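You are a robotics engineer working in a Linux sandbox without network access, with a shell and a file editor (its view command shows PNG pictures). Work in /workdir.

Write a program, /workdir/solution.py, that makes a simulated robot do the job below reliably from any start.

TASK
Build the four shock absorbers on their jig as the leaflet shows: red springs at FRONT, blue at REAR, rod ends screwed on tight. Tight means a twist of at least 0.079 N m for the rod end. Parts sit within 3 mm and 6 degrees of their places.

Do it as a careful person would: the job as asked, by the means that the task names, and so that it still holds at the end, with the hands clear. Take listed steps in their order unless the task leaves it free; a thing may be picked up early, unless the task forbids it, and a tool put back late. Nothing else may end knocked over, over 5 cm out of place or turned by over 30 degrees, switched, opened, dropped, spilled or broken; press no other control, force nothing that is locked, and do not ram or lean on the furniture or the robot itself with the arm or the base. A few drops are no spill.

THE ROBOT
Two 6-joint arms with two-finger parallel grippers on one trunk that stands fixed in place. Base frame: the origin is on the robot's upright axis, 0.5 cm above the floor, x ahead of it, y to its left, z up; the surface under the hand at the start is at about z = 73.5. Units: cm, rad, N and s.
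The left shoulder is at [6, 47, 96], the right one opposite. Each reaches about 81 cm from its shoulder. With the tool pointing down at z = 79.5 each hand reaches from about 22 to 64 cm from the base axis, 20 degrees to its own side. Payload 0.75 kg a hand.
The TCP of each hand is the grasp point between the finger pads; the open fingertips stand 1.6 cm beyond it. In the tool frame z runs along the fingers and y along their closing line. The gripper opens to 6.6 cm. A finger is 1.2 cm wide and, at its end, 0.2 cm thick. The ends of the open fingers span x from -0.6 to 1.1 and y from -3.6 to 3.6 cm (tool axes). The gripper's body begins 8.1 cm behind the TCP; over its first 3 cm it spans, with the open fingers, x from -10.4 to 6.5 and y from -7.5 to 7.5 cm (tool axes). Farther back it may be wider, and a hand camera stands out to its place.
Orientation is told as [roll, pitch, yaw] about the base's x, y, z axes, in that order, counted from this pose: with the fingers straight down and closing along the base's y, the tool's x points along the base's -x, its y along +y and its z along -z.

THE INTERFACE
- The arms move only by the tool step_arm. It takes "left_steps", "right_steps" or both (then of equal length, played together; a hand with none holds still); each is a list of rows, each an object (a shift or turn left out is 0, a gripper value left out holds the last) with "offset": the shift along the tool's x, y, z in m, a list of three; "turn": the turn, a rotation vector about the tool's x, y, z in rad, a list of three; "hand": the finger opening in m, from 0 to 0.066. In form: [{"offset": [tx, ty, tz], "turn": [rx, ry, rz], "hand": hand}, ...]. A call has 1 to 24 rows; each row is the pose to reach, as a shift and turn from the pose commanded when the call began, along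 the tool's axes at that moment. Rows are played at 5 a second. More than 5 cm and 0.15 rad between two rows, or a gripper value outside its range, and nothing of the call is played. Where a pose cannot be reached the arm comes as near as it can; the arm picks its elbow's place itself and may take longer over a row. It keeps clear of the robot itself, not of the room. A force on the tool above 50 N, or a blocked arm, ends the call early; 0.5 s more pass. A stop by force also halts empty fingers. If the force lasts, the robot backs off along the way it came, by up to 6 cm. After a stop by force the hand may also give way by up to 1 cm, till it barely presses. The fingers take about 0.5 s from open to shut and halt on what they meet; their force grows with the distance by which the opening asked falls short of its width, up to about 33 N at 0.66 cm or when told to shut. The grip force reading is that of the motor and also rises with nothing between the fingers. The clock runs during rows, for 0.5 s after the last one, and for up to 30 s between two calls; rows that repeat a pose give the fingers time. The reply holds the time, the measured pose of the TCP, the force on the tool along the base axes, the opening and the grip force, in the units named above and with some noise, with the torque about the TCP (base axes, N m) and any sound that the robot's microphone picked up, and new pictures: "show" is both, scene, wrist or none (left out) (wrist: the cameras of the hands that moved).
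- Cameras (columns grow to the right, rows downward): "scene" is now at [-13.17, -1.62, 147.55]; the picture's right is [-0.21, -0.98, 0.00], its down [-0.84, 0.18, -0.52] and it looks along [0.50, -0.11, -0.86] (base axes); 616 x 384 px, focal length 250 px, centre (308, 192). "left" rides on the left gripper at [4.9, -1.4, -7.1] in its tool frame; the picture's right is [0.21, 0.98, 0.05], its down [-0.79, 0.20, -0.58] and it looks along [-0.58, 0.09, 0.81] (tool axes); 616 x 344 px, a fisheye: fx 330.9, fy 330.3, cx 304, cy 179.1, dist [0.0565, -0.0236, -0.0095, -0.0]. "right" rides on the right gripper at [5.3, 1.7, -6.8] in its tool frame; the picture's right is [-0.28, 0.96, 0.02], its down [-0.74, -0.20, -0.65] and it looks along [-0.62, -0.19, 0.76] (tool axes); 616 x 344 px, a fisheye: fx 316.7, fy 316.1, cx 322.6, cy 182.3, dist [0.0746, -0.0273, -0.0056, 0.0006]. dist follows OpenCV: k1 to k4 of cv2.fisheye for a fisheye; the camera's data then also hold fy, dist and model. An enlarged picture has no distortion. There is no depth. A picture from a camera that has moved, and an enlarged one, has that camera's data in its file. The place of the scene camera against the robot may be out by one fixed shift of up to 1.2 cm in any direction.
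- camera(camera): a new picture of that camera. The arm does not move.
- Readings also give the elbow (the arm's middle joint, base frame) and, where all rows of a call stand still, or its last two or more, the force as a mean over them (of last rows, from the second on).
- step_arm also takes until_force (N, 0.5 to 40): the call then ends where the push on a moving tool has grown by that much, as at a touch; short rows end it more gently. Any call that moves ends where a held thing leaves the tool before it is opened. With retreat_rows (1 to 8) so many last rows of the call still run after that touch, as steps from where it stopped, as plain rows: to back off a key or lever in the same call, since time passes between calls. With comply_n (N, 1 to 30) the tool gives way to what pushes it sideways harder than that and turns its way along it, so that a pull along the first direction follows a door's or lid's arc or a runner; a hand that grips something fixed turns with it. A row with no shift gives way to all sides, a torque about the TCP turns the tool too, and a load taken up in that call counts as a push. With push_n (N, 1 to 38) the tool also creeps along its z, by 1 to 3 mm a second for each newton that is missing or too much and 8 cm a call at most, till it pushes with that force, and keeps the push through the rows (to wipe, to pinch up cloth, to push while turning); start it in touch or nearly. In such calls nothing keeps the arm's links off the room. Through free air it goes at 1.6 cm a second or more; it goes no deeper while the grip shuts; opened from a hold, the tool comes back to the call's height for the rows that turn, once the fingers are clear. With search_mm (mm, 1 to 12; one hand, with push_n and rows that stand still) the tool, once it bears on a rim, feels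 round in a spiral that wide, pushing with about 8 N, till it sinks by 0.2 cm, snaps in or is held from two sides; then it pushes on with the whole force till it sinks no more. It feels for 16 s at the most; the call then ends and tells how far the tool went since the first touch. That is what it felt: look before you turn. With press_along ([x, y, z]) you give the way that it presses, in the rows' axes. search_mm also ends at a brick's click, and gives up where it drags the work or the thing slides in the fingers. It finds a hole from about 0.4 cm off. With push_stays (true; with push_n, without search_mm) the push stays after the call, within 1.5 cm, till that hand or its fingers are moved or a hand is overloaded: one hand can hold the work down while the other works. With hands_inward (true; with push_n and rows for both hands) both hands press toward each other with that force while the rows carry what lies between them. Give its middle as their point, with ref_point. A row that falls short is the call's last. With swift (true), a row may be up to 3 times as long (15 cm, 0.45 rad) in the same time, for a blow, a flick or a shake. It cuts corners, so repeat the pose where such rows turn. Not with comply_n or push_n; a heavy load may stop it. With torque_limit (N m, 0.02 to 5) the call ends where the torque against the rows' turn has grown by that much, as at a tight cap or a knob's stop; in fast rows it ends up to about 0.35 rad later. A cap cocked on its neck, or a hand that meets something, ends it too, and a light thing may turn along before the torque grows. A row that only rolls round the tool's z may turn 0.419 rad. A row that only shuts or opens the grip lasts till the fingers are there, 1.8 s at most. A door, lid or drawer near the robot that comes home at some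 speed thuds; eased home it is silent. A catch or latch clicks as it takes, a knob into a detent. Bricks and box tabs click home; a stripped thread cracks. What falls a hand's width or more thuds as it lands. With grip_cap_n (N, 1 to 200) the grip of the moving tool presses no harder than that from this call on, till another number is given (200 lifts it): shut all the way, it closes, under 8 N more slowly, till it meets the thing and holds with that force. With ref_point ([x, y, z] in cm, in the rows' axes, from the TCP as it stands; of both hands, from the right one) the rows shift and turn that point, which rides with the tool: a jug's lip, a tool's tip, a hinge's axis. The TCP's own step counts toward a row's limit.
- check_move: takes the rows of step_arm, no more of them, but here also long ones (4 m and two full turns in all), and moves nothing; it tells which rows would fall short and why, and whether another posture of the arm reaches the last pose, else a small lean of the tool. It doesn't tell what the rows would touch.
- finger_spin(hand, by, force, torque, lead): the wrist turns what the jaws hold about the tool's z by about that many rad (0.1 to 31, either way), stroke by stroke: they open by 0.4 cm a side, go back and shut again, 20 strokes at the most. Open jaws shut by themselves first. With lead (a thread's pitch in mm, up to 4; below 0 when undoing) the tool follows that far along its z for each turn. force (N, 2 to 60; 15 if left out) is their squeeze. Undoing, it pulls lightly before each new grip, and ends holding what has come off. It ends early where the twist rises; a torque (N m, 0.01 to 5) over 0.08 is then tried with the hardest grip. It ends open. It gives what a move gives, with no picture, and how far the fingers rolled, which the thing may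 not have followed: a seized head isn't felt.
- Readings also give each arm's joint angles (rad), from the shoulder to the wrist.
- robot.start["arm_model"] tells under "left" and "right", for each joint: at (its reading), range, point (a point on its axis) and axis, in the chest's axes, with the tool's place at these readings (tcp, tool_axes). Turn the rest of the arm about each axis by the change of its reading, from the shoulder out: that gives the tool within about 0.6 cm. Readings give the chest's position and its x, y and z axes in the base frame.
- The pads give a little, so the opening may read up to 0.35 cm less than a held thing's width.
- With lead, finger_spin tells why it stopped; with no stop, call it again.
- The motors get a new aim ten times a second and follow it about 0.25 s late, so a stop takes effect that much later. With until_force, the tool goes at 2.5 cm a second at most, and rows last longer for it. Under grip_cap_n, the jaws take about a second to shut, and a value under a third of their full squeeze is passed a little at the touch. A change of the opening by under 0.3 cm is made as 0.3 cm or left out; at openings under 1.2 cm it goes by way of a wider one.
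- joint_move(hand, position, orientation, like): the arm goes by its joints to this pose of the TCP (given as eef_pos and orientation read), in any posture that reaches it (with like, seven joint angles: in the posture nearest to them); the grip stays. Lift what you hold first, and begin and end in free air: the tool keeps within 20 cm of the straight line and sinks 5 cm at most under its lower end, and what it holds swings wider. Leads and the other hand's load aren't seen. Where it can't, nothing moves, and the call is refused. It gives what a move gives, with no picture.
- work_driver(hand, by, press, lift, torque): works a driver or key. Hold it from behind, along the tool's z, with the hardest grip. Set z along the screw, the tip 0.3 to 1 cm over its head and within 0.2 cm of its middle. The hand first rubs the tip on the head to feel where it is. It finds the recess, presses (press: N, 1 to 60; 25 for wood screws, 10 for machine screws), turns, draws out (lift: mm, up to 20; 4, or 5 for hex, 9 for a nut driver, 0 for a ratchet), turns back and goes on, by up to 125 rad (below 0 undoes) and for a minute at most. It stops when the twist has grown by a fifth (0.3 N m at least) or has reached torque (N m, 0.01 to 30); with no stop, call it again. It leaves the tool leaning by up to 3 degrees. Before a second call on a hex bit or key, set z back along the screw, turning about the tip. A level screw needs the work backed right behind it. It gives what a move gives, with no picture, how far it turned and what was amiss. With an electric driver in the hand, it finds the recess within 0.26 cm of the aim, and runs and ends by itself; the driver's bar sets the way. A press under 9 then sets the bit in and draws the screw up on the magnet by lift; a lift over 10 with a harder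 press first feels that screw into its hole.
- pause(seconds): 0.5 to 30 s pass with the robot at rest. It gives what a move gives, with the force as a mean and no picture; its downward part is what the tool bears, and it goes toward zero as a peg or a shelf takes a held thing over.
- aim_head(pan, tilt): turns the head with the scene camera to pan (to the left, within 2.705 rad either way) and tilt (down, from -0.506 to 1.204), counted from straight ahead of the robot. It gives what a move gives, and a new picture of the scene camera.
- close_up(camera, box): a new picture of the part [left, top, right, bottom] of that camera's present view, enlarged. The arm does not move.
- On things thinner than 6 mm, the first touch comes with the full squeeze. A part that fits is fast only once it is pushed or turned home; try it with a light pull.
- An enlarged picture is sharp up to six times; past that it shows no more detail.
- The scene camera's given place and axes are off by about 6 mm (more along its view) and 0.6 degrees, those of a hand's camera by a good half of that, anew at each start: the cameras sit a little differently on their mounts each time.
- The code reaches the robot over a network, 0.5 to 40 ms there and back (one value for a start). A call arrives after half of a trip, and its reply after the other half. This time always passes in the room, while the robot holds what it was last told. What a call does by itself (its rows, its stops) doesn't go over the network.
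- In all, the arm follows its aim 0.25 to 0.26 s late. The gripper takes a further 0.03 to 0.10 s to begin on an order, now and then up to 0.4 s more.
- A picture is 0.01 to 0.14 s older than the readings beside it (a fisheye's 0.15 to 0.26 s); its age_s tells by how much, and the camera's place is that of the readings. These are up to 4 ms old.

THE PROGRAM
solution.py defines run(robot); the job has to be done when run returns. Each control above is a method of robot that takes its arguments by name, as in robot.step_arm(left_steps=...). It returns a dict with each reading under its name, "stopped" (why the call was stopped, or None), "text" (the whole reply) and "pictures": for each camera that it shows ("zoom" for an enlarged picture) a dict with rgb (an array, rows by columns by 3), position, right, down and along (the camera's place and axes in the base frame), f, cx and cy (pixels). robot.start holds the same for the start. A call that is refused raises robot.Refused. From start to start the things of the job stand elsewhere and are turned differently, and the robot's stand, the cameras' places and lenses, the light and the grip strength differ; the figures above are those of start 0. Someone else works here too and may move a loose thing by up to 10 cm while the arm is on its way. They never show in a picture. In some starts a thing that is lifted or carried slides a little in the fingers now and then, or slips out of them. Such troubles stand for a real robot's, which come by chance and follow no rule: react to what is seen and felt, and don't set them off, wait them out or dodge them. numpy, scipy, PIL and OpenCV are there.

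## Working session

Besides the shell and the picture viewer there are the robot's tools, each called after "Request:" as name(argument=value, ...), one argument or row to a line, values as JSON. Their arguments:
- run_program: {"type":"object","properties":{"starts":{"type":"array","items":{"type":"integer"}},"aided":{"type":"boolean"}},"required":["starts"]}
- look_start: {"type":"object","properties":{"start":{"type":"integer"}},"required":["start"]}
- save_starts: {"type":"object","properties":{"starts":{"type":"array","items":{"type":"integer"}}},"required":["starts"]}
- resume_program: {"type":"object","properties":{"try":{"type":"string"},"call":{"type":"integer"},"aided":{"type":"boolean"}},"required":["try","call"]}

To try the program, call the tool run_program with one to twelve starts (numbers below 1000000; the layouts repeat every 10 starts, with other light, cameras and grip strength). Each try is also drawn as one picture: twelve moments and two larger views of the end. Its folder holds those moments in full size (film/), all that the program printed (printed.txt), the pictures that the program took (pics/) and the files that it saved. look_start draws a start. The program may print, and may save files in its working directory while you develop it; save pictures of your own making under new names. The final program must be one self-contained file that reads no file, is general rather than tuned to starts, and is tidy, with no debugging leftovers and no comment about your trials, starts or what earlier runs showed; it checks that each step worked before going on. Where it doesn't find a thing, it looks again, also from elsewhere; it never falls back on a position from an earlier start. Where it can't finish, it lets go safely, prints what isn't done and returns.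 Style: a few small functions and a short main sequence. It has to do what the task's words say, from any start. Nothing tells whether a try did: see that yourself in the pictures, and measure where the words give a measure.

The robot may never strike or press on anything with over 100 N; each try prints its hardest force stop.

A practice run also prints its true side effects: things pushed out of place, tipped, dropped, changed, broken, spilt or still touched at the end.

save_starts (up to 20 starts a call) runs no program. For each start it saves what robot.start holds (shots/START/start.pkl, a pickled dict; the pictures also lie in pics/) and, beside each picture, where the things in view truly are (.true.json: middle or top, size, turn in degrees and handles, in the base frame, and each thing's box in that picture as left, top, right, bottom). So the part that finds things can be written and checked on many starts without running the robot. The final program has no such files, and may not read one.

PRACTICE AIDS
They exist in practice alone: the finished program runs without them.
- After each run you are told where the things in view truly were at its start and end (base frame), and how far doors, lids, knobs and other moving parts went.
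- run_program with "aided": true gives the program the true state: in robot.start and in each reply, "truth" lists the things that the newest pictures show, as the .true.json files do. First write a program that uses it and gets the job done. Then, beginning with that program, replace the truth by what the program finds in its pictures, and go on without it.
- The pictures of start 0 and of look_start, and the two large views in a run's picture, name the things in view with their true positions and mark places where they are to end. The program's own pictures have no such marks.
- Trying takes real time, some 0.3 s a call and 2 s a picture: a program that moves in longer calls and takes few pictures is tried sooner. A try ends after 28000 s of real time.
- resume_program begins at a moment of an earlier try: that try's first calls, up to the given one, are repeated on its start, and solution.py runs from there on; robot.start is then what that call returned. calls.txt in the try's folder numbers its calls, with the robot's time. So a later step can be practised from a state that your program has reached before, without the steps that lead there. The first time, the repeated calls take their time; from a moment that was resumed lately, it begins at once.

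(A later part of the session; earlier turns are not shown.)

```bash
cd /workdir; cat src/55_survey.py src/60_bench.py
```

```text
# ---------------------------------------------------------------- finding the parts

COUNTS = {DAMPER: 4, RED_SPRING: 2, BLUE_SPRING: 2, CUP: 4, COLLAR: 4, ROD_END: 4}
LEAST_SCORES = {DAMPER: 0.76, RED_SPRING: 0.72, BLUE_SPRING: 0.72, CUP: 0.98, COLLAR: 0.92, ROD_END: 0.82}
# The tilts and rolls at which the parts usually rest, and those at which they may after a fall.
UPRIGHT, LYING = (0, 0), (np.pi / 2, 0)
USUAL_RESTS = dict.fromkeys(COUNTS, [UPRIGHT]) | {CUP: [UPRIGHT, (np.pi, 0)], ROD_END: [UPRIGHT, (FLAT, 0), (1.5, 1.57)]}
FALLEN_RESTS = dict.fromkeys(COUNTS, [LYING]) | {DAMPER: [(1.63, 0)], ROD_END: [(1.2, 0), (2.2, 0), (1.6, 0.8), (1.6, -0.8)]}
LEANING_RESTS = grid([0.4, 0.8, 1.1, 1.4, 1.7, 2.0, 2.3, 2.7], np.arange(6) * np.pi / 6)
TABLE_MAP = np.arange(18, 90, 0.5), np.arange(-78, 58, 0.5)


class Colours:
    """Masks, at half size, of where a picture has the colour of each kind of part, judged against the table."""

    def __init__(self, view):
        self.view, small, (red, green, blue) = view, cv2.pyrDown(view.rgb) + 2.0, tints(view)
        self.yellowness = np.log(small[..., 0] / small[..., 2])
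        yellow = closed((red - blue > 0.25) & (green - blue > 0.15), 7)
        dark = closed((green < -0.4) & (2 * red - blue < -0.8) & (blue - red < 1), 7)
        _, labels, stats, _ = cv2.connectedComponentsWithStats(dark)
        pixel = 2 * norm(view.on_level(view.size / 2, ROUGH_TABLE) - view.camera[:3, 3]) / view.focal
        self.masks = {DAMPER: yellow, CUP: yellow,
                      RED_SPRING: closed((red - green > 0.35) & (red + blue - 2 * green > 0.2), 15),
                      BLUE_SPRING: closed((blue - red > 0.75) & (blue > -0.3), 15),
                      COLLAR: closed((blue - red > 0.1) & (blue > -0.4), 17),
                      ROD_END: dark * (stats[labels, cv2.CC_STAT_AREA] * pixel ** 2 < 17)}
        steps = cv2.morphologyEx(np.dstack([red, green, blue]), cv2.MORPH_GRADIENT, np.ones((3, 3)))
        self.rough = closed(steps.max(2) > 0.2, 9)

    def sample(self, image, points):
        columns, rows = np.clip(self.view.project(points) // 2, 0, np.array(image.shape[::-1]) - 1).astype(int).T
        return image[rows, columns]

    def cover(self, things, margin=0):
        """The mask of what the things cover."""
        mask = np.zeros_like(self.rough)
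        for thing in things:
            hull = cv2.convexHull(np.round(self.view.project(self.view.outline(thing)[0]) / 2).astype(np.int32))
            cv2.polylines(cv2.fillConvexPoly(mask, hull, 1), [hull], True, 1, 2 * margin + 1)
        return mask

    def spots(self, shape, known):
        """Pixels all over the unexplained patches of the part's colour, from the likeliest on."""
        mask = cv2.pyrDown((self.masks[shape] > self.cover(known, 1)).astype(np.float32))
        response = (mask > 0.5) * (1 + cv2.GaussianBlur(mask, (0, 0), 2.5) - cv2.GaussianBlur(mask, (0, 0), 6))
        for _ in range(400):
            _, best, _, pixel = cv2.minMaxLoc(response)
            if best > 0:
                cv2.circle(response, pixel, int(4 + shape.height), 0, -1)
                yield 4 * np.array(pixel)

    def score(self, part, share):
        """The share of its outline that is seen, and half as much for a patch of its colour that has this outline."""
        mask, inside = self.masks[part.shape], self.cover([part])
        patch = mask & self.cover([part], 10)
        return share + 0.5 * cv2.countNonZero(patch & inside) / (cv2.countNonZero(patch | inside) + 1)


def resting_pose(shape, angle, roll, turn):
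    """The pose of the shape so tilted, rolled and turned, with its lowest point on the level 0."""
    axes = rot_z(turn) @ rot([angle, 0, 0]) @ rot_z(roll)
    across = np.sqrt(1.0001 - (shape.edges[:, 3:6] @ axes[2]) ** 2)
    lowest = np.min(shape.edges[:, :3] @ axes[2] - np.abs(shape.edges[:, 6]) * across)
    return pose((STAND_FLOOR * (shape is DAMPER and not angle) - lowest) * UP, axes)


def resting_poses(shape, rests):
    return [resting_pose(shape, angle, roll, turn) for angle, roll in rests
            for turn in AZIMUTHS[:24 if np.sin(angle) > 0.1 else 12 if shape is ROD_END else 1]]


def refine(colours, part, known):
    """The resting part fitted to the picture, and its score."""
    near = [thing for thing in known if norm(thing.middle - part.middle) < 10]
    part, _ = colours.view.best_shift(part, grid(span(0.5, 0.07), span(0.35, 0.07), [0]), 1, near)
    part, share = colours.view.fit(part, near, 2, (0.3, 0.3, 0.01, 0.005, 0.005, 0.1), part.middle)
    return part, colours.score(part, share)


def guesses_at(bench, view, shape, pixel, frames):
    """The part near the pixel in each of the resting poses, with how well it meets the picture's edges."""
    floor, across = bench.floor(view.on_level(pixel, bench.table + 1.6)[0]), span(0.9 + 0.25 * shape.height, 0.13)
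    shifts, guesses = grid(across, across, [0]), []
    for frame in frames:
        part = Thing(shape, pose(frame[:3, 3] * bench.scale + floor * UP, frame[:3, :3]), bench.scale)
        part = part.shifted(view.on_level(pixel, part.middle[2])[0] - part.middle)
        slack = max(2, int(0.13 * view.focal / norm(part.middle - view.camera[:3, 3])))
        guesses.append(view.best_shift(part, shifts, slack))
    return guesses


def distinct(found, known, least):
    """The finds with at least that score, the best first, that keep out of each other and of the known parts."""
    parts = []
    for part, score in best_first(found):
        if score > least and all(gap(part.balls, other.balls) > -0.7 for other in known + parts):
            parts.append(part)
    return parts


def search(bench, colours, shape, rests):
    """Adds the missing parts of this shape that the picture shows to the loose ones."""
    view, frames, known, found = colours.view, resting_poses(shape, rests), bench.parts(), []
    sockets = [Thing(SOCKET, bench.jig.pose @ pose(place * bench.scale), bench.scale) for place in SOCKET_PLACES]
    pixels = [pixel for pixel in colours.spots(shape, known + sockets)
              if bench.on_top(view.on_level(pixel, bench.table + 2)[0])]
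    for pixel in pixels[:25 + 100 // len(frames)]:
        guesses = best_first(guesses_at(bench, view, shape, pixel, frames))[:5]
        found += [refine(colours, part, known) for part, _ in guesses]
        if len(distinct(found, known, LEAST_SCORES[shape] + 0.12)) >= bench.missing(shape):
            break
    SCORES.extend((p, dict(found)[p]) for p in distinct(found, known, 0))  # dev
    bench.loose += distinct(found, known, LEAST_SCORES[shape])[:bench.missing(shape)]


def find_strip(bench, view):
    places = np.array([place for place in grid(*TABLE_MAP, [bench.table]) if bench.on_top(place)])
    strips = [Thing(STRIP, pose(places.mean(0), rot_z(turn)), bench.scale) for turn in np.arange(0, np.pi, 0.07)]
    guesses = [view.best_shift(strip, places - places.mean(0), 5, (), 40) for strip in strips]
    fits = [view.find(strip, 1, sigma=(1, 1, 1, 0.001, 0.001, 0.1)) for strip, _ in best_first(guesses)[:8]]
    strip, share = best_first(fits)[0]
    strip = strip.at(pose(view.on_level(view.project(strip.point(0)), bench.table)[0], strip.pose[:3, :3]))
    print("strip", strip.pose[:3, 3], np.array([f[1] for f in fits]))  # dev
    return [strip] if share > 0.45 else []


def table_top(bench, colours):
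    """A map of the table as far as it shows: its wood is more yellow than the leaflets and the jig's plate."""
    yellowness = colours.sample(colours.yellowness, grid(*TABLE_MAP, [bench.table])).reshape(len(TABLE_MAP[0]), -1)
    plate = colours.sample(colours.yellowness, apply(bench.jig.pose, grid([2.8], span(12, 1), [0])))
    wood = yellowness > (np.median(plate) + np.median(yellowness[10:90, 60:200])) / 2
    outlines, _ = cv2.findContours(1 - closed(~wood, 3), cv2.RETR_EXTERNAL, cv2.CHAIN_APPROX_SIMPLE)
    top = cv2.fillPoly(np.zeros(wood.shape, np.uint8), [max(outlines, key=cv2.contourArea)], 1)
    return binary_fill_holes(closed(top, 11))


def leaflets(bench):
    """Balls along the boards that lean back from where the table's far side is hidden."""
    ends = TABLE_MAP[0][len(bench.top) - 1 - bench.top[::-1].argmax(0)]
    inner = [i for i in range(3, len(ends) - 3) if 58 < ends[i] < 84 and np.ptp(ends[i - 3:i + 4]) < 3]
    return obstacle([(ends[i] + 2 + 0.5 * height, TABLE_MAP[1][i], bench.table + height, 1.8)
                     for i in inner if i % 4 == 0 or i - 1 not in inner or i + 1 not in inner
                     for height in range(1, 30, 3)])


def clutter(bench, colours):
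    """Balls on all else that lies on the table."""
    rough = colours.rough > colours.cover([bench.jig, *bench.strips, *bench.parts()], 7)
    rough = cv2.dilate(1 - closed(~rough, 2), np.ones((9, 9)))
    points = grid(TABLE_MAP[0][::3], TABLE_MAP[1][::3], [bench.table + 0.9])
    found = (colours.sample(rough, points) > 0) & binary_erosion(bench.top, iterations=4)[::3, ::3].ravel()
    return obstacle([(*point, 1.1) for point in points[found]])


def survey(bench, view):
    """Checks the known loose parts in the overview and looks for the missing ones."""
    colours = Colours(view)
    if bench.top is None:
        bench.top = table_top(bench, colours)
        bench.fixtures.append(leaflets(bench))
    if not any(view.fit(strip, reach=2)[1] > 0.45 for strip in bench.strips):
        bench.strips = find_strip(bench, view)
    bench.loose = [part for part in bench.loose if part not in bench.doubted
                   and refine(colours, part, bench.parts([part]))[1] > LEAST_SCORES[part.shape]]
    for shape, rests in (*USUAL_RESTS.items(), *FALLEN_RESTS.items()):
        if bench.missing(shape):
            search(bench, colours, shape, rests)
    bench.clutter = clutter(bench, colours)


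SCORES = []  # dev
# ---------------------------------------------------------------- the bench and free paths

ROBOT_DECK = obstacle([*row_of_balls((15, -70, 80.5, 3), (15, 70, 80.5, 3), 47),
                       *[(6, y, z, 8) for y in (47, -47) for z in (86, 95)]])


class Bench:
    """The robot and all that is known of the table before it."""

    def __init__(self, arms, head, jig):
        self.arms, self.head, self.jig, self.scale = arms, head, jig, jig.scale
        self.table, self.top, self.clutter = jig.point(-PLATE_THICKNESS)[2], None, obstacle([])
        self.loose, self.examined, self.doubted, self.strips, self.fixtures = [], [], [], [], [ROBOT_DECK]
        self.stacks, self.tight, self.failed_grasps = [[] for _ in SOCKET_PLACES], [], []

    def other(self, arm):
        return self.arms[arm is self.arms[0]]

    def parts(self, but=()):
        return [part for part in itertools.chain(self.loose, *self.stacks) if part not in but]

    def loose_parts(self, shape):
        return [part for part in self.loose if part.shape is shape]

    def things(self, but=()):
        things = self.jig, self.clutter, *self.strips, *self.fixtures, *self.parts()
        return [thing for thing in things if thing not in but]

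    def missing(self, shape):
        return COUNTS[shape] - sum(part.shape is shape for part in self.parts() + [a.load for a in self.arms if a.load])

    def on_top(self, point):
        row, column = (int(2 * (x - axis[0]) + 0.5) for x, axis in zip(point, TABLE_MAP))
        return 0 <= row < self.top.shape[0] and 0 <= column < self.top.shape[1] and self.top[row, column]

    def floor(self, point):
        """The height of what a part rests on there."""
        for thing, height in (self.jig, PLATE_THICKNESS), *((strip, STRIP_HEIGHT) for strip in self.strips):
            if thing.contains(np.array([*point[:2], self.table + 0.3])):
                return self.table + height * self.scale
        return self.table

    def room(self, arm, width, things, load=None):
        """A function that tells how much of the wanted room the arm has in a posture. Fingertips need least."""
        obstacles, hand = np.vstack([thing.balls for thing in things]), fingers_shape(width).balls
        obstacles = obstacles[norm(obstacles[:, :3] - arm.shoulder, axis=1) < 88]
        if load is not None:
            hand = np.vstack([hand, load.balls])

        def clearance(q, extra=0.0):
            balls = arm.balls(q, hand)
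            centres, radii = balls[:, :3], balls[:, 3]
            beside = (cdist(centres, obstacles[:, :3]) - obstacles[:, 3]).min(1)
            below = centres[:, 2] - self.table + 0.5 * (radii < 0.7)
            return np.min((np.minimum(beside, below) - radii) / (extra + 0.35 + 0.5 * np.minimum(radii, 2)))
        return clearance

    def room_now(self, arm):
        other = self.other(arm)
        things = [*self.things(), other.body(other.posture, other.width), *([other.held] if other.load else [])]
        return self.room(arm, arm.width, things, arm.load)

    def travel(self, arm, goal):
        """Takes the arm to a posture, lifting it as far as the way needs."""
        room, ends = self.room_now(arm), np.array([arm.tool, arm.forward(goal)])[:, :3, 3]

        def lifted(q, angle):
            return arm.limited(q + angle * np.array([0, -1, 0, 0, np.cos(q[3]), 0]))

        def drawn_in(q, angle):
            return arm.limited(q + angle * np.array([0, -0.9, 1, 0, 0, 0]))

        def margin(route):
            postures = [q for a, b in zip(route, route[1:]) for q in np.linspace(a, b, int(20 * norm(b - a)) + 4)]
            distances = [norm(ends - arm.forward(q)[:3, 3], axis=1).min() for q in postures]
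            return min(room(q, min(3.5, 0.2 * far)) for q, far in zip(postures[1:], distances[1:]))

        lifts = sorted(itertools.product((0, 0.12, 0.25, 0.45), repeat=2), key=sum)
        vias = [[lifted(q, angle) for q, angle in zip((arm.posture, goal), angles) if angle] for angles in lifts]
        vias += [[drawn_in(arm.posture, first), lifted(drawn_in(goal, second), 0.2)]
                 for first, second in grid([0.3, 0.6, 1], [0, 0.5, 1])]
        vias += [[np.r_[parked(arm)[0] * share + q[0] * (1 - share), lifted(q, angle)[1:]] for q in (arm.posture, goal)]
                 for share, angle in grid([0.2, 0.5], [0.1, 0.3])]
        routes = []
        for via in vias:
            routes.append(([*via, goal], margin([arm.posture, *via, goal])))
            if routes[-1][1] >= min(1, room(goal)):
                break
        route, best = best_first(routes)[0]
        if best < 0.6: print("  narrow way", arm.side, round(best, 2), SPY.n)  # dev
        if best < min(room(arm.posture), 0):
            raise Setback(f"the {arm.side} arm finds no free way")
        for posture in route:
            arm.jump(posture)

    def park(self, arm):
        if norm(arm.posture - parked(arm)) > 0.1:
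            self.travel(arm, parked(arm))

    def go(self, arm, tool):
        """Travels to a pose, sending the other arm away if it is idle and near."""
        goal, other = arm.inverse(tool), self.other(arm)
        if goal is None:
            raise Setback(f"the {arm.side} arm cannot reach that far")
        way = np.vstack([arm.body(q, arm.width).balls for q in np.linspace(arm.posture, goal, 6)[1:]])
        if not other.squeezing and gap(way, other.body(other.posture, other.width).balls) < 7:
            self.park(other)
        self.travel(arm, goal)

    def watch(self, arm, point, wanted, postures):
        """Brings the hand camera as near as it can to a view (azimuth, elevation, distance) of the point,
        out of the way of the other arm in these postures."""
        other = self.other(arm)
        bodies = [other.body(q, other.width + 1.5) for q in postures]
        room = self.room(arm, OPEN_WIDE, self.things() + bodies)
        screens = np.vstack([thing.balls for thing in self.parts() + bodies[:1]])
        screens = screens[norm((screens[:, :3] - point)[:, :2], axis=1) > 3.5]
        changes = grid(span(3.1, 0.2), np.arange(0, 0.7, 0.15), np.arange(0, 41, 8))
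        drawbacks = norm([np.tan(changes[:, 0]), 0.2 * changes[:, 0], 2 * changes[:, 1], 0.025 * changes[:, 2]], axis=0)
        for change in changes[np.argsort(drawbacks)]:
            tool = viewpoint(arm, point, *(change + wanted))
            posture, ray = arm.inverse(tool), row_of_balls((*point, 1.4), (*(tool @ arm.mount)[:3, 3], 0.5), 20)
            if posture is not None and posture[2] > 0.55 and gap(ray, screens) > 0 and room(posture, 3) > 1:
                arm.open(OPEN_WIDE)
                self.travel(arm, posture)
                if np.min(drawbacks[np.all(changes == change, 1)]) > 1: print("  watch", change)  # dev
                return arm.rest()
        raise Setback(f"the {arm.side} camera gets no view")
```

```bash
cd /workdir; cat src/70_grasps.py src/75_handling.py
```

```text
# ---------------------------------------------------------------- choosing grasps
# A grasp pinches a part on its axis. It is an azimuth, a lean and a height in the part's frame.

LEANS = span(3.0, 0.15)
FINE_OFFSETS = grid([0, np.pi / 24], [0, 0.05, -0.05])
GRASP_AXES = np.stack([leaning(*angles) for angles in grid(AZIMUTHS, LEANS)], 1)
# For each kind of part: its width, how far the fingertips reach past the pinch, and the heights to pinch it at.
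WIDTHS = {DAMPER: 2.0, ROD: 0.4, COLLAR: 2.86, RED_SPRING: 2.6, BLUE_SPRING: 2.6, CUP: 2.8, ROD_END: 1.35,
          LYING_ROD_END: 2.4}
BITES = {DAMPER: 0.5, ROD: 0.7, COLLAR: 0.3, RED_SPRING: 0.7, BLUE_SPRING: 0.7, CUP: 0.35, ROD_END: 0.35,
         LYING_ROD_END: 0.35}
PINCHES = {DAMPER: (5.6, 2.9), COLLAR: (0.45,), RED_SPRING: (3.4, 0.9, 5.3), BLUE_SPRING: (3.4, 0.9, 5.3),
           CUP: (0.55,), ROD_END: (1.85, 0.4), LYING_ROD_END: (0.45,)}
PINCH = (0.35, 0, 1.1)  # between the fingertips, in the tool frame
WORST = 3.0


def opening(part):
    return WIDTHS[part.shape] * part.scale + (0.9 if part.shape in (ROD_END, LYING_ROD_END) else 1.3)


def backed(tool, distance):
    return tool @ pose(-distance * UP)


def spun(frame, angle):
    return frame @ pose(rotation=rot_z(angle))


def hand_at(part, azimuth, lean, height):
    """The tool pose of a grasp."""
    axes = part.pose[:3, :3] @ leaning(azimuth, lean)
    return pose(part.point(height) - axes @ (0.35 - 0.3 * axes[2, 0], 0, 1.6 - BITES[part.shape]), axes)


def carrying(arm, frame):
    """The tool pose that brings the held part to the pose."""
    return frame @ inv(arm.load.pose)


def least(options):
    """The option that begins with the least cost."""
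    return min(options, key=lambda option: option[0])


def penalty(margin):
    return max(1 / margin - 1, 0.0) if margin > 0.1 else np.inf


def strains(arm, room, tools):
    """For each pose of a path, how hard it is: 0 unless near a joint's limit, a straight joint or an obstacle."""
    q = None
    for tool in tools:
        q = arm.inverse(tool, q)
        if q is None:
            yield np.inf
            return
        angles = q - arm.offsets
        yield (penalty(np.min(np.minimum(angles - arm.low, arm.high - angles) / LEEWAY) - 0.25)
               + penalty(min(abs(q[4]), abs(angles[4])) / 0.2 - 0.25) + 1.5 * max(0.75 - q[2], 0) + penalty(room(q)))


def strain(arm, room, tools):
    worst = 0.0
    for value in strains(arm, room, tools):
        worst = max(worst, value)
        if worst == np.inf:
            break
    return worst


def approach(tool):
    return [backed(tool, 6), tool, backed(tool, 3), raised(tool, 3)]


def hand_costs(part):
    """The cost of each azimuth and lean: the fingers should close about level, and lean slightly."""
    up = np.einsum("i,ijk->jk", part.pose[2, :3], GRASP_AXES).reshape(len(AZIMUTHS), len(LEANS), 3)
    costs = 0.6 * np.abs(np.arctan2(-up[..., 0], -up[..., 2]) - 0.4) + 3 * np.abs(up[..., 1])
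    return np.where((up[..., 2] < 0.2) & (np.abs(up[..., 1]) < 0.3), costs, np.inf)


def grasp_costs(arm, room, part, height, path):
    """The cost of each azimuth and lean, with the strain of the path there."""
    costs = hand_costs(part)
    for i, j in np.argwhere(costs < np.inf):
        costs[i, j] += strain(arm, room, path(hand_at(part, AZIMUTHS[i], LEANS[j], height)))
    return costs


def slant(shape, height):
    """The cost of each azimuth: a rod end is taken by its faces, by its narrow sides or by its two ends."""
    if shape is LYING_ROD_END:
        return np.tile([0, 1, *[np.inf] * 9, 1], 2)[:, None]
    if shape is not ROD_END or height < 1:
        return 0.0
    return np.tile([0, 0.5, 2, np.inf, np.inf, np.inf, 1, np.inf, np.inf, np.inf, 2, 0.5], 2)[:, None]


def plan_pick(arm, room, part, height, wishes, limit, offsets=((0, 0),)):
    """The cost and the grasp for taking a part, if any is cheaper than the limit. Offsets refine the angles."""
    costs, best = hand_costs(part) + wishes + slant(part.shape, height), (np.inf, None)
    for i, j in zip(*np.unravel_index(np.argsort(costs, None), costs.shape)):
        if costs[i, j] + 0.05 > min(best[0], limit) or norm(part.middle - arm.shoulder) > sum(arm.links) + 1:
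            break
        for turn, lean in offsets:
            grasp = AZIMUTHS[i] + turn, LEANS[j] + lean, height
            best = least([best, (costs[i, j] + strain(arm, room, approach(hand_at(part, *grasp))), grasp)])
    return best


def letdowns(bench, part):
    """The cost of each azimuth and lean for being like a grasp that has failed at this place."""
    failed = [(inv(part.pose) @ tool)[:3, :3] for tool in bench.failed_grasps if norm(tool[:3, 3] - part.middle) < 4]
    return sum(np.einsum("ijk,ik->j", GRASP_AXES, axes).reshape(len(AZIMUTHS), -1) > 2.85 for axes in failed)


def plan_fetch(bench, parts, wishes, things=None):
    """The cost, the arm, the part and the grasp of the best pick. Wishes are costs by arm and height."""
    best = np.inf, None, None, None
    for ((arm, height), wish), part in itertools.product(wishes.items(), parts):
        room = bench.room(arm, opening(part), [thing for thing in things or bench.things() if thing is not part])
        awkward = norm(part.middle - arm.shoulder) > 70 or tilt(part.pose) > 0.5
        cost, grasp = plan_pick(arm, room, part, height, wish + letdowns(bench, part), best[0],
                                FINE_OFFSETS[:6 if awkward else 1])
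        best = least([best, (cost, arm, part, grasp)])
    return best


# ---------------------------------------------------------------- taking, leaving and passing parts

def look_at(arm, thing, radius):
    return arm.look(thing.middle, max(0.45 * thing.shape.height, 1.6) * thing.scale + radius + 0.4)


def expect(found, share):
    if share < FAIRLY:
        raise Setback(f"the {found.shape.name} is not where it was expected")
    return found


def drawn_toward(found, expected, camera, share):
    """The find, moved along the line of sight by a share of the way to the expected distance."""
    ray = unit(found.middle - camera[:3, 3])
    return found.shifted(share * ray * (ray @ (expected.middle - found.middle)))


def sight(arm, thing, radius, others=()):
    """The thing where this hand camera sees it. The distance that the picture tells is trusted only in part."""
    lean = 0.05 if thing.shape is ROD else 0.002
    turn = 0.1 if thing.shape is ROD_END or np.sin(tilt(thing.pose)) > 0.5 else 0.0005
    found = expect(*look_at(arm, thing, radius).find(thing, radius, [arm.fingers, *others], 0.6 * radius,
                                                     sigma=(1, 1, 1, lean, lean, turn), centre=thing.middle))
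    if thing.shape is ROD:
        found = thing.shifted(found.point(ROD.height) - thing.point(ROD.height))
    return drawn_toward(found, thing, arm.camera, 0.3)


def find_resting(bench, view, part, others):
    """The part as it rests or leans in a view from close by, and its score."""
    colours, fits = Colours(view), []

    def fitted(guess, play):
        guess, _ = view.find(guess, 0.3, others, 1, sigma=(0.5, 0.5, 0.5, play, play, 0.15), centre=guess.middle)
        guess, share = view.fit(guess, others, 8, (0.5, 0.5, 0.5, play, play, 0.15), guess.middle)
        return guess, colours.score(guess, share)

    for rests, play in (USUAL_RESTS[part.shape], 0.03), (LEANING_RESTS, 0.15):
        guesses = guesses_at(bench, view, part.shape, view.project(part.middle), resting_poses(part.shape, rests))
        guesses = best_first((guess, colours.score(guess, share)) for guess, share in best_first(guesses)[:200])
        fits += [fitted(guess, play) for guess, _ in guesses[:15]]
        fits += [fitted(guess.at(moved(guess.pose, turn=turn, about=guess.middle)), play)
                 for guess, _ in best_first(fits)[:3] for turn in np.r_[np.eye(3), -np.eye(3)] * (play, play, 0.15)]
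        if best_first(fits)[0][1] > LEAST_SCORES[part.shape] + 0.25:
            break
    return best_first(fits)[0]


def examine(bench, part):
    """Looks at a loose rod end from close by, as the overview is too coarse to tell how it lies."""
    arm = min(bench.arms, key=lambda arm: norm(arm.shoulder - part.middle))
    bench.watch(arm, part.middle, (heading(arm.shoulder - part.middle), 0.7, 18), [bench.other(arm).posture])
    view = look_at(arm, part, 2)
    found, score = find_resting(bench, view, part, [arm.fingers])
    rec("examine", view=pack(view), thing=pt(part), found=pt(found), share=score, cam=arm.side)  # dev
    print("examine", part.middle, found.middle - part.middle, np.degrees([tilt(part.pose), tilt(found.pose), norm(rotvec(inv(part.pose) @ found.pose))]).round(), round(score, 2), SPY.n)  # dev
    bench.loose.remove(part)
    bench.loose += distinct([(found, score)], bench.parts(), LEAST_SCORES[ROD_END] - 0.1)
    bench.examined.append(found)
    return found


def find_held(view, part, radius, others, may_tilt=True):
    """The held part as the view shows it. It counts as tilted in the fingers only if that fits clearly better."""
    straight, share = view.find(part, radius, others, sigma=(0.2, 0.2, 0.2, 0.0005, 0.0005, 0.005), centre=part.middle)
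    tilted, better = view.fit(straight, others, 16, (0.1, 0.1, 0.1, 0.1, 0.1, 0.05), straight.middle)
    return (tilted, better) if may_tilt and better > share + 0.12 / part.shape.height else (straight, share)


def check_grip(arm):
    if arm.width < SHUT:
        name, arm.load = arm.load.shape.name, None
        raise Setback(f"the {name} is not in the {arm.side} hand")


def find_between(view, part, fingers):
    """The held part wherever it has slid or swung to between the fingers, and how well it shows."""
    axes, pinch = fingers.pose[:3, :3], apply(fingers.pose, PINCH)
    hinges = np.array([axes[:, 1], np.cross(axes[:, 1], part.pose[:3, 2])])
    part = part.shifted(axes[:, 1] * (axes[:, 1] @ part.pose[:3, :2] @ apply(inv(part.pose), pinch)[:2]))

    def fits(reach, swings, leans, play):
        shifts = grid(span(reach, 0.1), [0], span(reach, 0.1)) @ axes.T
        guesses = best_first(view.best_shift(part.at(moved(part.pose, turn=turn, about=pinch)), shifts, 4, [fingers])
                             for turn in grid(swings, leans) @ hinges)
        return [view.fit(guess, [fingers], 8, (0.2, 0.2, 0.2, play, play, 0.01), pinch) for guess, _ in guesses[:8]]

    def merit(fit):
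        change = fit[0].pose @ inv(part.pose)
        return (fit[1] - 0.08 * norm(apply(change, pinch) - pinch)
                - min(4 * norm(rotvec(change)), 0.12) / part.shape.height - 0.1 * norm(rotvec(change)))

    far = 0.8 + 0.2 * part.shape.height
    return max(fits(0.3, [0], [0], 0.0005) + fits(far, [0], [0], 0.0005)
               + fits(0.4, span(0.2, 0.05), span(0.1, 0.05), 0.04) + fits(far, np.sinh(span(3, 0.25)) / 7, [0], 0.04), key=merit)


def inspect_load(arm):
    """Finds how the part sits in the fingers."""
    check_grip(arm)
    view = look_at(arm, arm.held, 0.8)
    held, share = find_between(view, arm.held, arm.fingers)
    rec("load", view=pack(view), thing=pt(arm.held), found=pt(held), share=share, cam=arm.side, others=[pt(arm.fingers)])  # dev
    if norm(held.middle - arm.held.middle) > .2 or tilt(inv(held.pose) @ arm.held.pose) > .04 or share < .5: print("  load moved", held.middle - arm.held.middle, np.degrees(tilt(inv(held.pose) @ arm.held.pose)).round(), round(share, 2), SPY.n)  # dev
    if share > FAINTLY:
        arm.hold(held)


def within_reach(arm, tool):
    """The pose, swung about the fingertips as little as the arm needs to reach it."""
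    for angles in sorted(grid(span(0.25, 0.05), span(0.15, 0.05)), key=norm):
        frame = moved(tool, turn=angles @ [tool[:3, 1], UP], about=apply(tool, PINCH))
        if all(arm.inverse(backed(frame, distance), arm.posture) is not None for distance in (2.5, 1, -0.1)):
            return frame
    return tool


def come_up(bench, arm, thing, tool, others=()):
    """Brings the hand to a pose by the thing, looking at the thing on the way. Returns the thing as it was seen."""
    hand = inv(thing.pose) @ tool
    bench.go(arm, backed(tool, 6))
    arm.rest()
    thing = sight(arm, thing, 1.6, others)
    for distance in (2.5, 1.5, 1):
        arm.slide(backed(within_reach(arm, thing.pose @ hand), distance))
        before, thing = thing, sight(arm, thing, 0.8, others)
        if norm(thing.middle - before.middle) < 0.25:
            break
        print("  sight moved", thing.middle - before.middle, SPY.n)  # dev
    arm.settle(within_reach(arm, thing.pose @ hand))
    return thing


def take(bench, arm, part, grasp, others=()):
    arm.open(opening(part))
    first = part  # dev
    part = come_up(bench, arm, part, hand_at(part, *grasp), others)
    miss = (arm.tool - hand_at(part, *grasp))[:3, 3]  # dev
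    arm.grip(0, grip_cap_n=200)
    print("take", arm.side, part.shape.name, np.degrees(grasp[:2]).round(), grasp[2], part.middle, "off", part.middle - first.middle, "miss", miss, arm.width, "q2 %.2f" % arm.posture[2], SPY.n)  # dev
    arm.hold(part)
    check_grip(arm)


def headroom(bench, part):
    """How far the part has to rise to be clear of the stack that it is on."""
    tips = [stack[0].point(ROD_TIP + 1.5) - part.point(0) for stack in bench.stacks if stack]
    return max((tip[2] for tip in tips if norm(tip[:2]) < 3), default=0)


def pick(bench, arm, part, grasp):
    try:
        take(bench, arm, part, grasp)
        bench.loose = [other for other in bench.loose if other is not part]
        arm.slide(raised(arm.tool, max(headroom(bench, part), 3)))
        inspect_load(arm)
    except Setback:
        bench.failed_grasps.append(hand_at(part, *grasp))
        bench.doubted.append(part)
        raise


def leave(arm, part, distance=4):
    """Lets go of the part and backs away from it."""
    arm.load = None
    arm.grip(opening(part))
    arm.slide(backed(arm.tool, distance), 1.5)


def free_spots(bench, radius):
    """Places on the table with so much room round them, the handiest first."""
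    obstacles = np.vstack([thing.balls for thing in bench.things()])
    places = sorted(grid(np.arange(26, 47, 4), span(24, 4), [bench.table]), key=lambda place: norm(place[:2] - (34, 0)))
    return [place for place in places
            if bench.on_top(place - (radius - 1.5, 0, 0)) and gap(np.array([[*place, radius]]), obstacles) > 0]


def placings(bench, arm, place, angle):
    """Costs and poses for putting the held part down at the place so tilted, with the fingers closing level."""
    part, room = arm.load, bench.room(arm, opening(arm.load), bench.things())
    for flip, turn in grid([0, np.pi] if angle else [0], AZIMUTHS):
        frame = resting_pose(part.shape, angle, flip - heading(inv(part.pose)[:, 1]), turn)
        frame = pose(place + frame[:3, 3] * bench.scale - part.at(frame).middle * (1, 1, 0), frame[:3, :3])
        yield strain(arm, room, approach(carrying(arm, frame))), frame


def plan_station(bench, arm, wishes, angle=0):
    """The cost and the pose for putting the held part on a free spot so tilted, to be taken up again as wished."""
    spots, options = free_spots(bench, 3.5), [(np.inf, None)]
    for place in spots[:20:5] if angle else spots:
        choices = sorted(placings(bench, arm, place, angle), key=lambda choice: choice[0])[:24 if angle else 1]
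        if choices[0][0] < least(options)[0]:
            parts = [arm.load.at(frame) for cost, frame in choices if cost < choices[0][0] + 0.3][::2]
            cost, _, part, _ = plan_fetch(bench, parts, wishes)
            options.append((choices[0][0] + cost, part and part.pose))
        if least(options)[0] < min(wish.min() for wish in wishes.values()) + 0.1 * len(options):
            break
    return least(options)


def put_down(bench, arm, frame):
    bench.go(arm, raised(carrying(arm, frame), 3))
    arm.rest()
    inspect_load(arm)
    arm.settle(raised(carrying(arm, frame), 0.5))
    arm.slide(raised(carrying(arm, frame), -0.25), 0.25, free=False)
    print("put down", arm.side, frame[:3, 3], (arm.held.pose - frame)[:3, 3], SPY.n)  # dev
    part = arm.load.at(moved(frame, (arm.held.pose - frame)[:3, 3] * (1, 1, 0)))
    leave(arm, part)
    sight(arm, part, 0.8)
    bench.loose.append(part.seen_as(ROD_END, ON_ITS_FACE) if part.shape is LYING_ROD_END else part)


def set_aside(bench, arm):
    """Puts the held part on a free spot, as nearly in a way that it can rest as the grasp allows."""
    shape, options = arm.load.shape, [(np.inf, None)]
    tilts = [1.63] if shape is DAMPER else [0, FLAT, np.pi, 0.4, 2.7, 1.2, 2.2]
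    for place, rank in itertools.product(free_spots(bench, 3 + 0.3 * shape.height)[:12:4], range(len(tilts))):
        options += [(cost + rank, frame) for cost, frame in placings(bench, arm, place, tilts[rank])]
    if least(options)[1] is None:
        raise Setback(f"there is no place for the {shape.name}")
    put_down(bench, arm, least(options)[1])


def meeting_place(bench):
    return np.array([34, -2, bench.table + 13])


def offers(bench, arm):
    """Costs and poses for holding out the part between the arms, best upright."""
    room, place = bench.room(arm, opening(arm.load), bench.things(), arm.load), meeting_place(bench)
    tools = [carrying(arm, pose(place, rot_z(turn))) for turn in AZIMUTHS]
    tools += [spun(pose(place + 3 * UP, leaning(np.pi - turn * arm.outward, lean)), roll)
              for turn, lean, roll in grid([0.6, 1.2, 1.8], [0.5, 1, 1.5], span(1.6, 0.8))]
    costs = [(strain(arm, room, [tool, backed(tool, 7)]) + 0.3 * (1 + tool[1, 2] * arm.outward)
              + 0.5 * tilt(tool @ arm.load.pose), tool) for tool in tools if tool[1, 2] * arm.outward < 0]
    return sorted((option for option in costs if option[0] < WORST), key=lambda option: option[0])


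def watch_load(view, arm, shift, others=()):
    """The held part, how well it shows and the fingers, in a view of the other hand's camera."""
    shift = shift + view.offset([arm.held.shifted(shift), arm.fingers.shifted(shift)], 1.5, others)
    expected, fingers = arm.held.shifted(shift), arm.fingers.shifted(shift)
    held, share = find_held(view, expected, 0.4, [fingers, *others])
    if share < CLEARLY:
        slid, better = find_between(view, expected, fingers)
        held, share = (slid, better) if better > max(share + 0.1, CLEARLY) else (held, share)
    if share > CLEARLY:
        arm.hold(drawn_toward(held, expected, view.camera, 1).shifted(-shift))
    return held, share, fingers


def find_eye(view, damper, others):
    """The damper's eye, whichever way it is turned, and how well it shows."""
    eye, sigma = Thing(EYE, damper.pose, damper.scale), (0.5, 0.5, 0.5, 0.02, 0.02, 0.15)
    eye, _ = best_first(view.find(eye.at(spun(eye.pose, turn)), 2, others, 0.6, sigma=sigma) for turn in AZIMUTHS[:12:4])[0]
    return best_first(view.fit(eye.at(spun(eye.pose, turn)), others, 5, sigma) for turn in AZIMUTHS[:12])[0]


def sight_eye(arm, camera):
    """Has the other hand's camera tell which way the eye of the held damper is turned."""
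    view = camera.look(arm.held.point(1.5), 3.2)
    _, _, fingers = watch_load(view, arm, np.zeros(3))
    eye, share = find_eye(view, arm.held, [fingers])
    turn = wrap(heading((inv(arm.held.pose) @ eye.pose)[:, 0]), np.pi)
    rec("eye", view=pack(view), found=pt(eye), share=share, cam=camera.side)  # dev
    print("  eye", np.degrees(turn).round(), round(share, 2), SPY.n)  # dev
    if share > FAINTLY:
        arm.load = arm.load.at(spun(arm.load.pose, turn))


def read_eye(bench, arm):
    """Shows the held damper's eye to the other hand."""
    other, choices = bench.other(arm), offers(bench, arm)
    if choices:
        bench.go(arm, choices[0][1])
    bench.watch(other, arm.held.point(1), (heading(other.shoulder - arm.held.middle), 0.0, 21), [arm.posture])
    inspect_load(arm)
    sight_eye(arm, other)


def plan_hand_over(bench, giver, wishes):
    """The cost, the giver's pose and the taker's grasp for passing the part through the air."""
    taker, best = bench.other(giver), (np.inf, None, None)
    for cost, tool in offers(bench, giver):
        part = giver.load.at(tool @ giver.load.pose)
        hands = [giver.body(giver.inverse(tool), width) for width in (giver.width, opening(part))]
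        room = bench.room(taker, opening(part), bench.things() + hands)
        for height in PINCHES[part.shape]:
            more, grasp = plan_pick(taker, room, part, height, wishes[taker, height] + cost, best[0])
            best = least([best, (more, tool, grasp)])
    return best


def hand_over(bench, giver, tool, grasp):
    taker = bench.other(giver)
    bench.go(giver, tool)
    giver.rest()
    inspect_load(giver)
    take(bench, taker, giver.held, grasp, [giver.fingers])
    leave(giver, giver.load, 7)
    inspect_load(taker)
```

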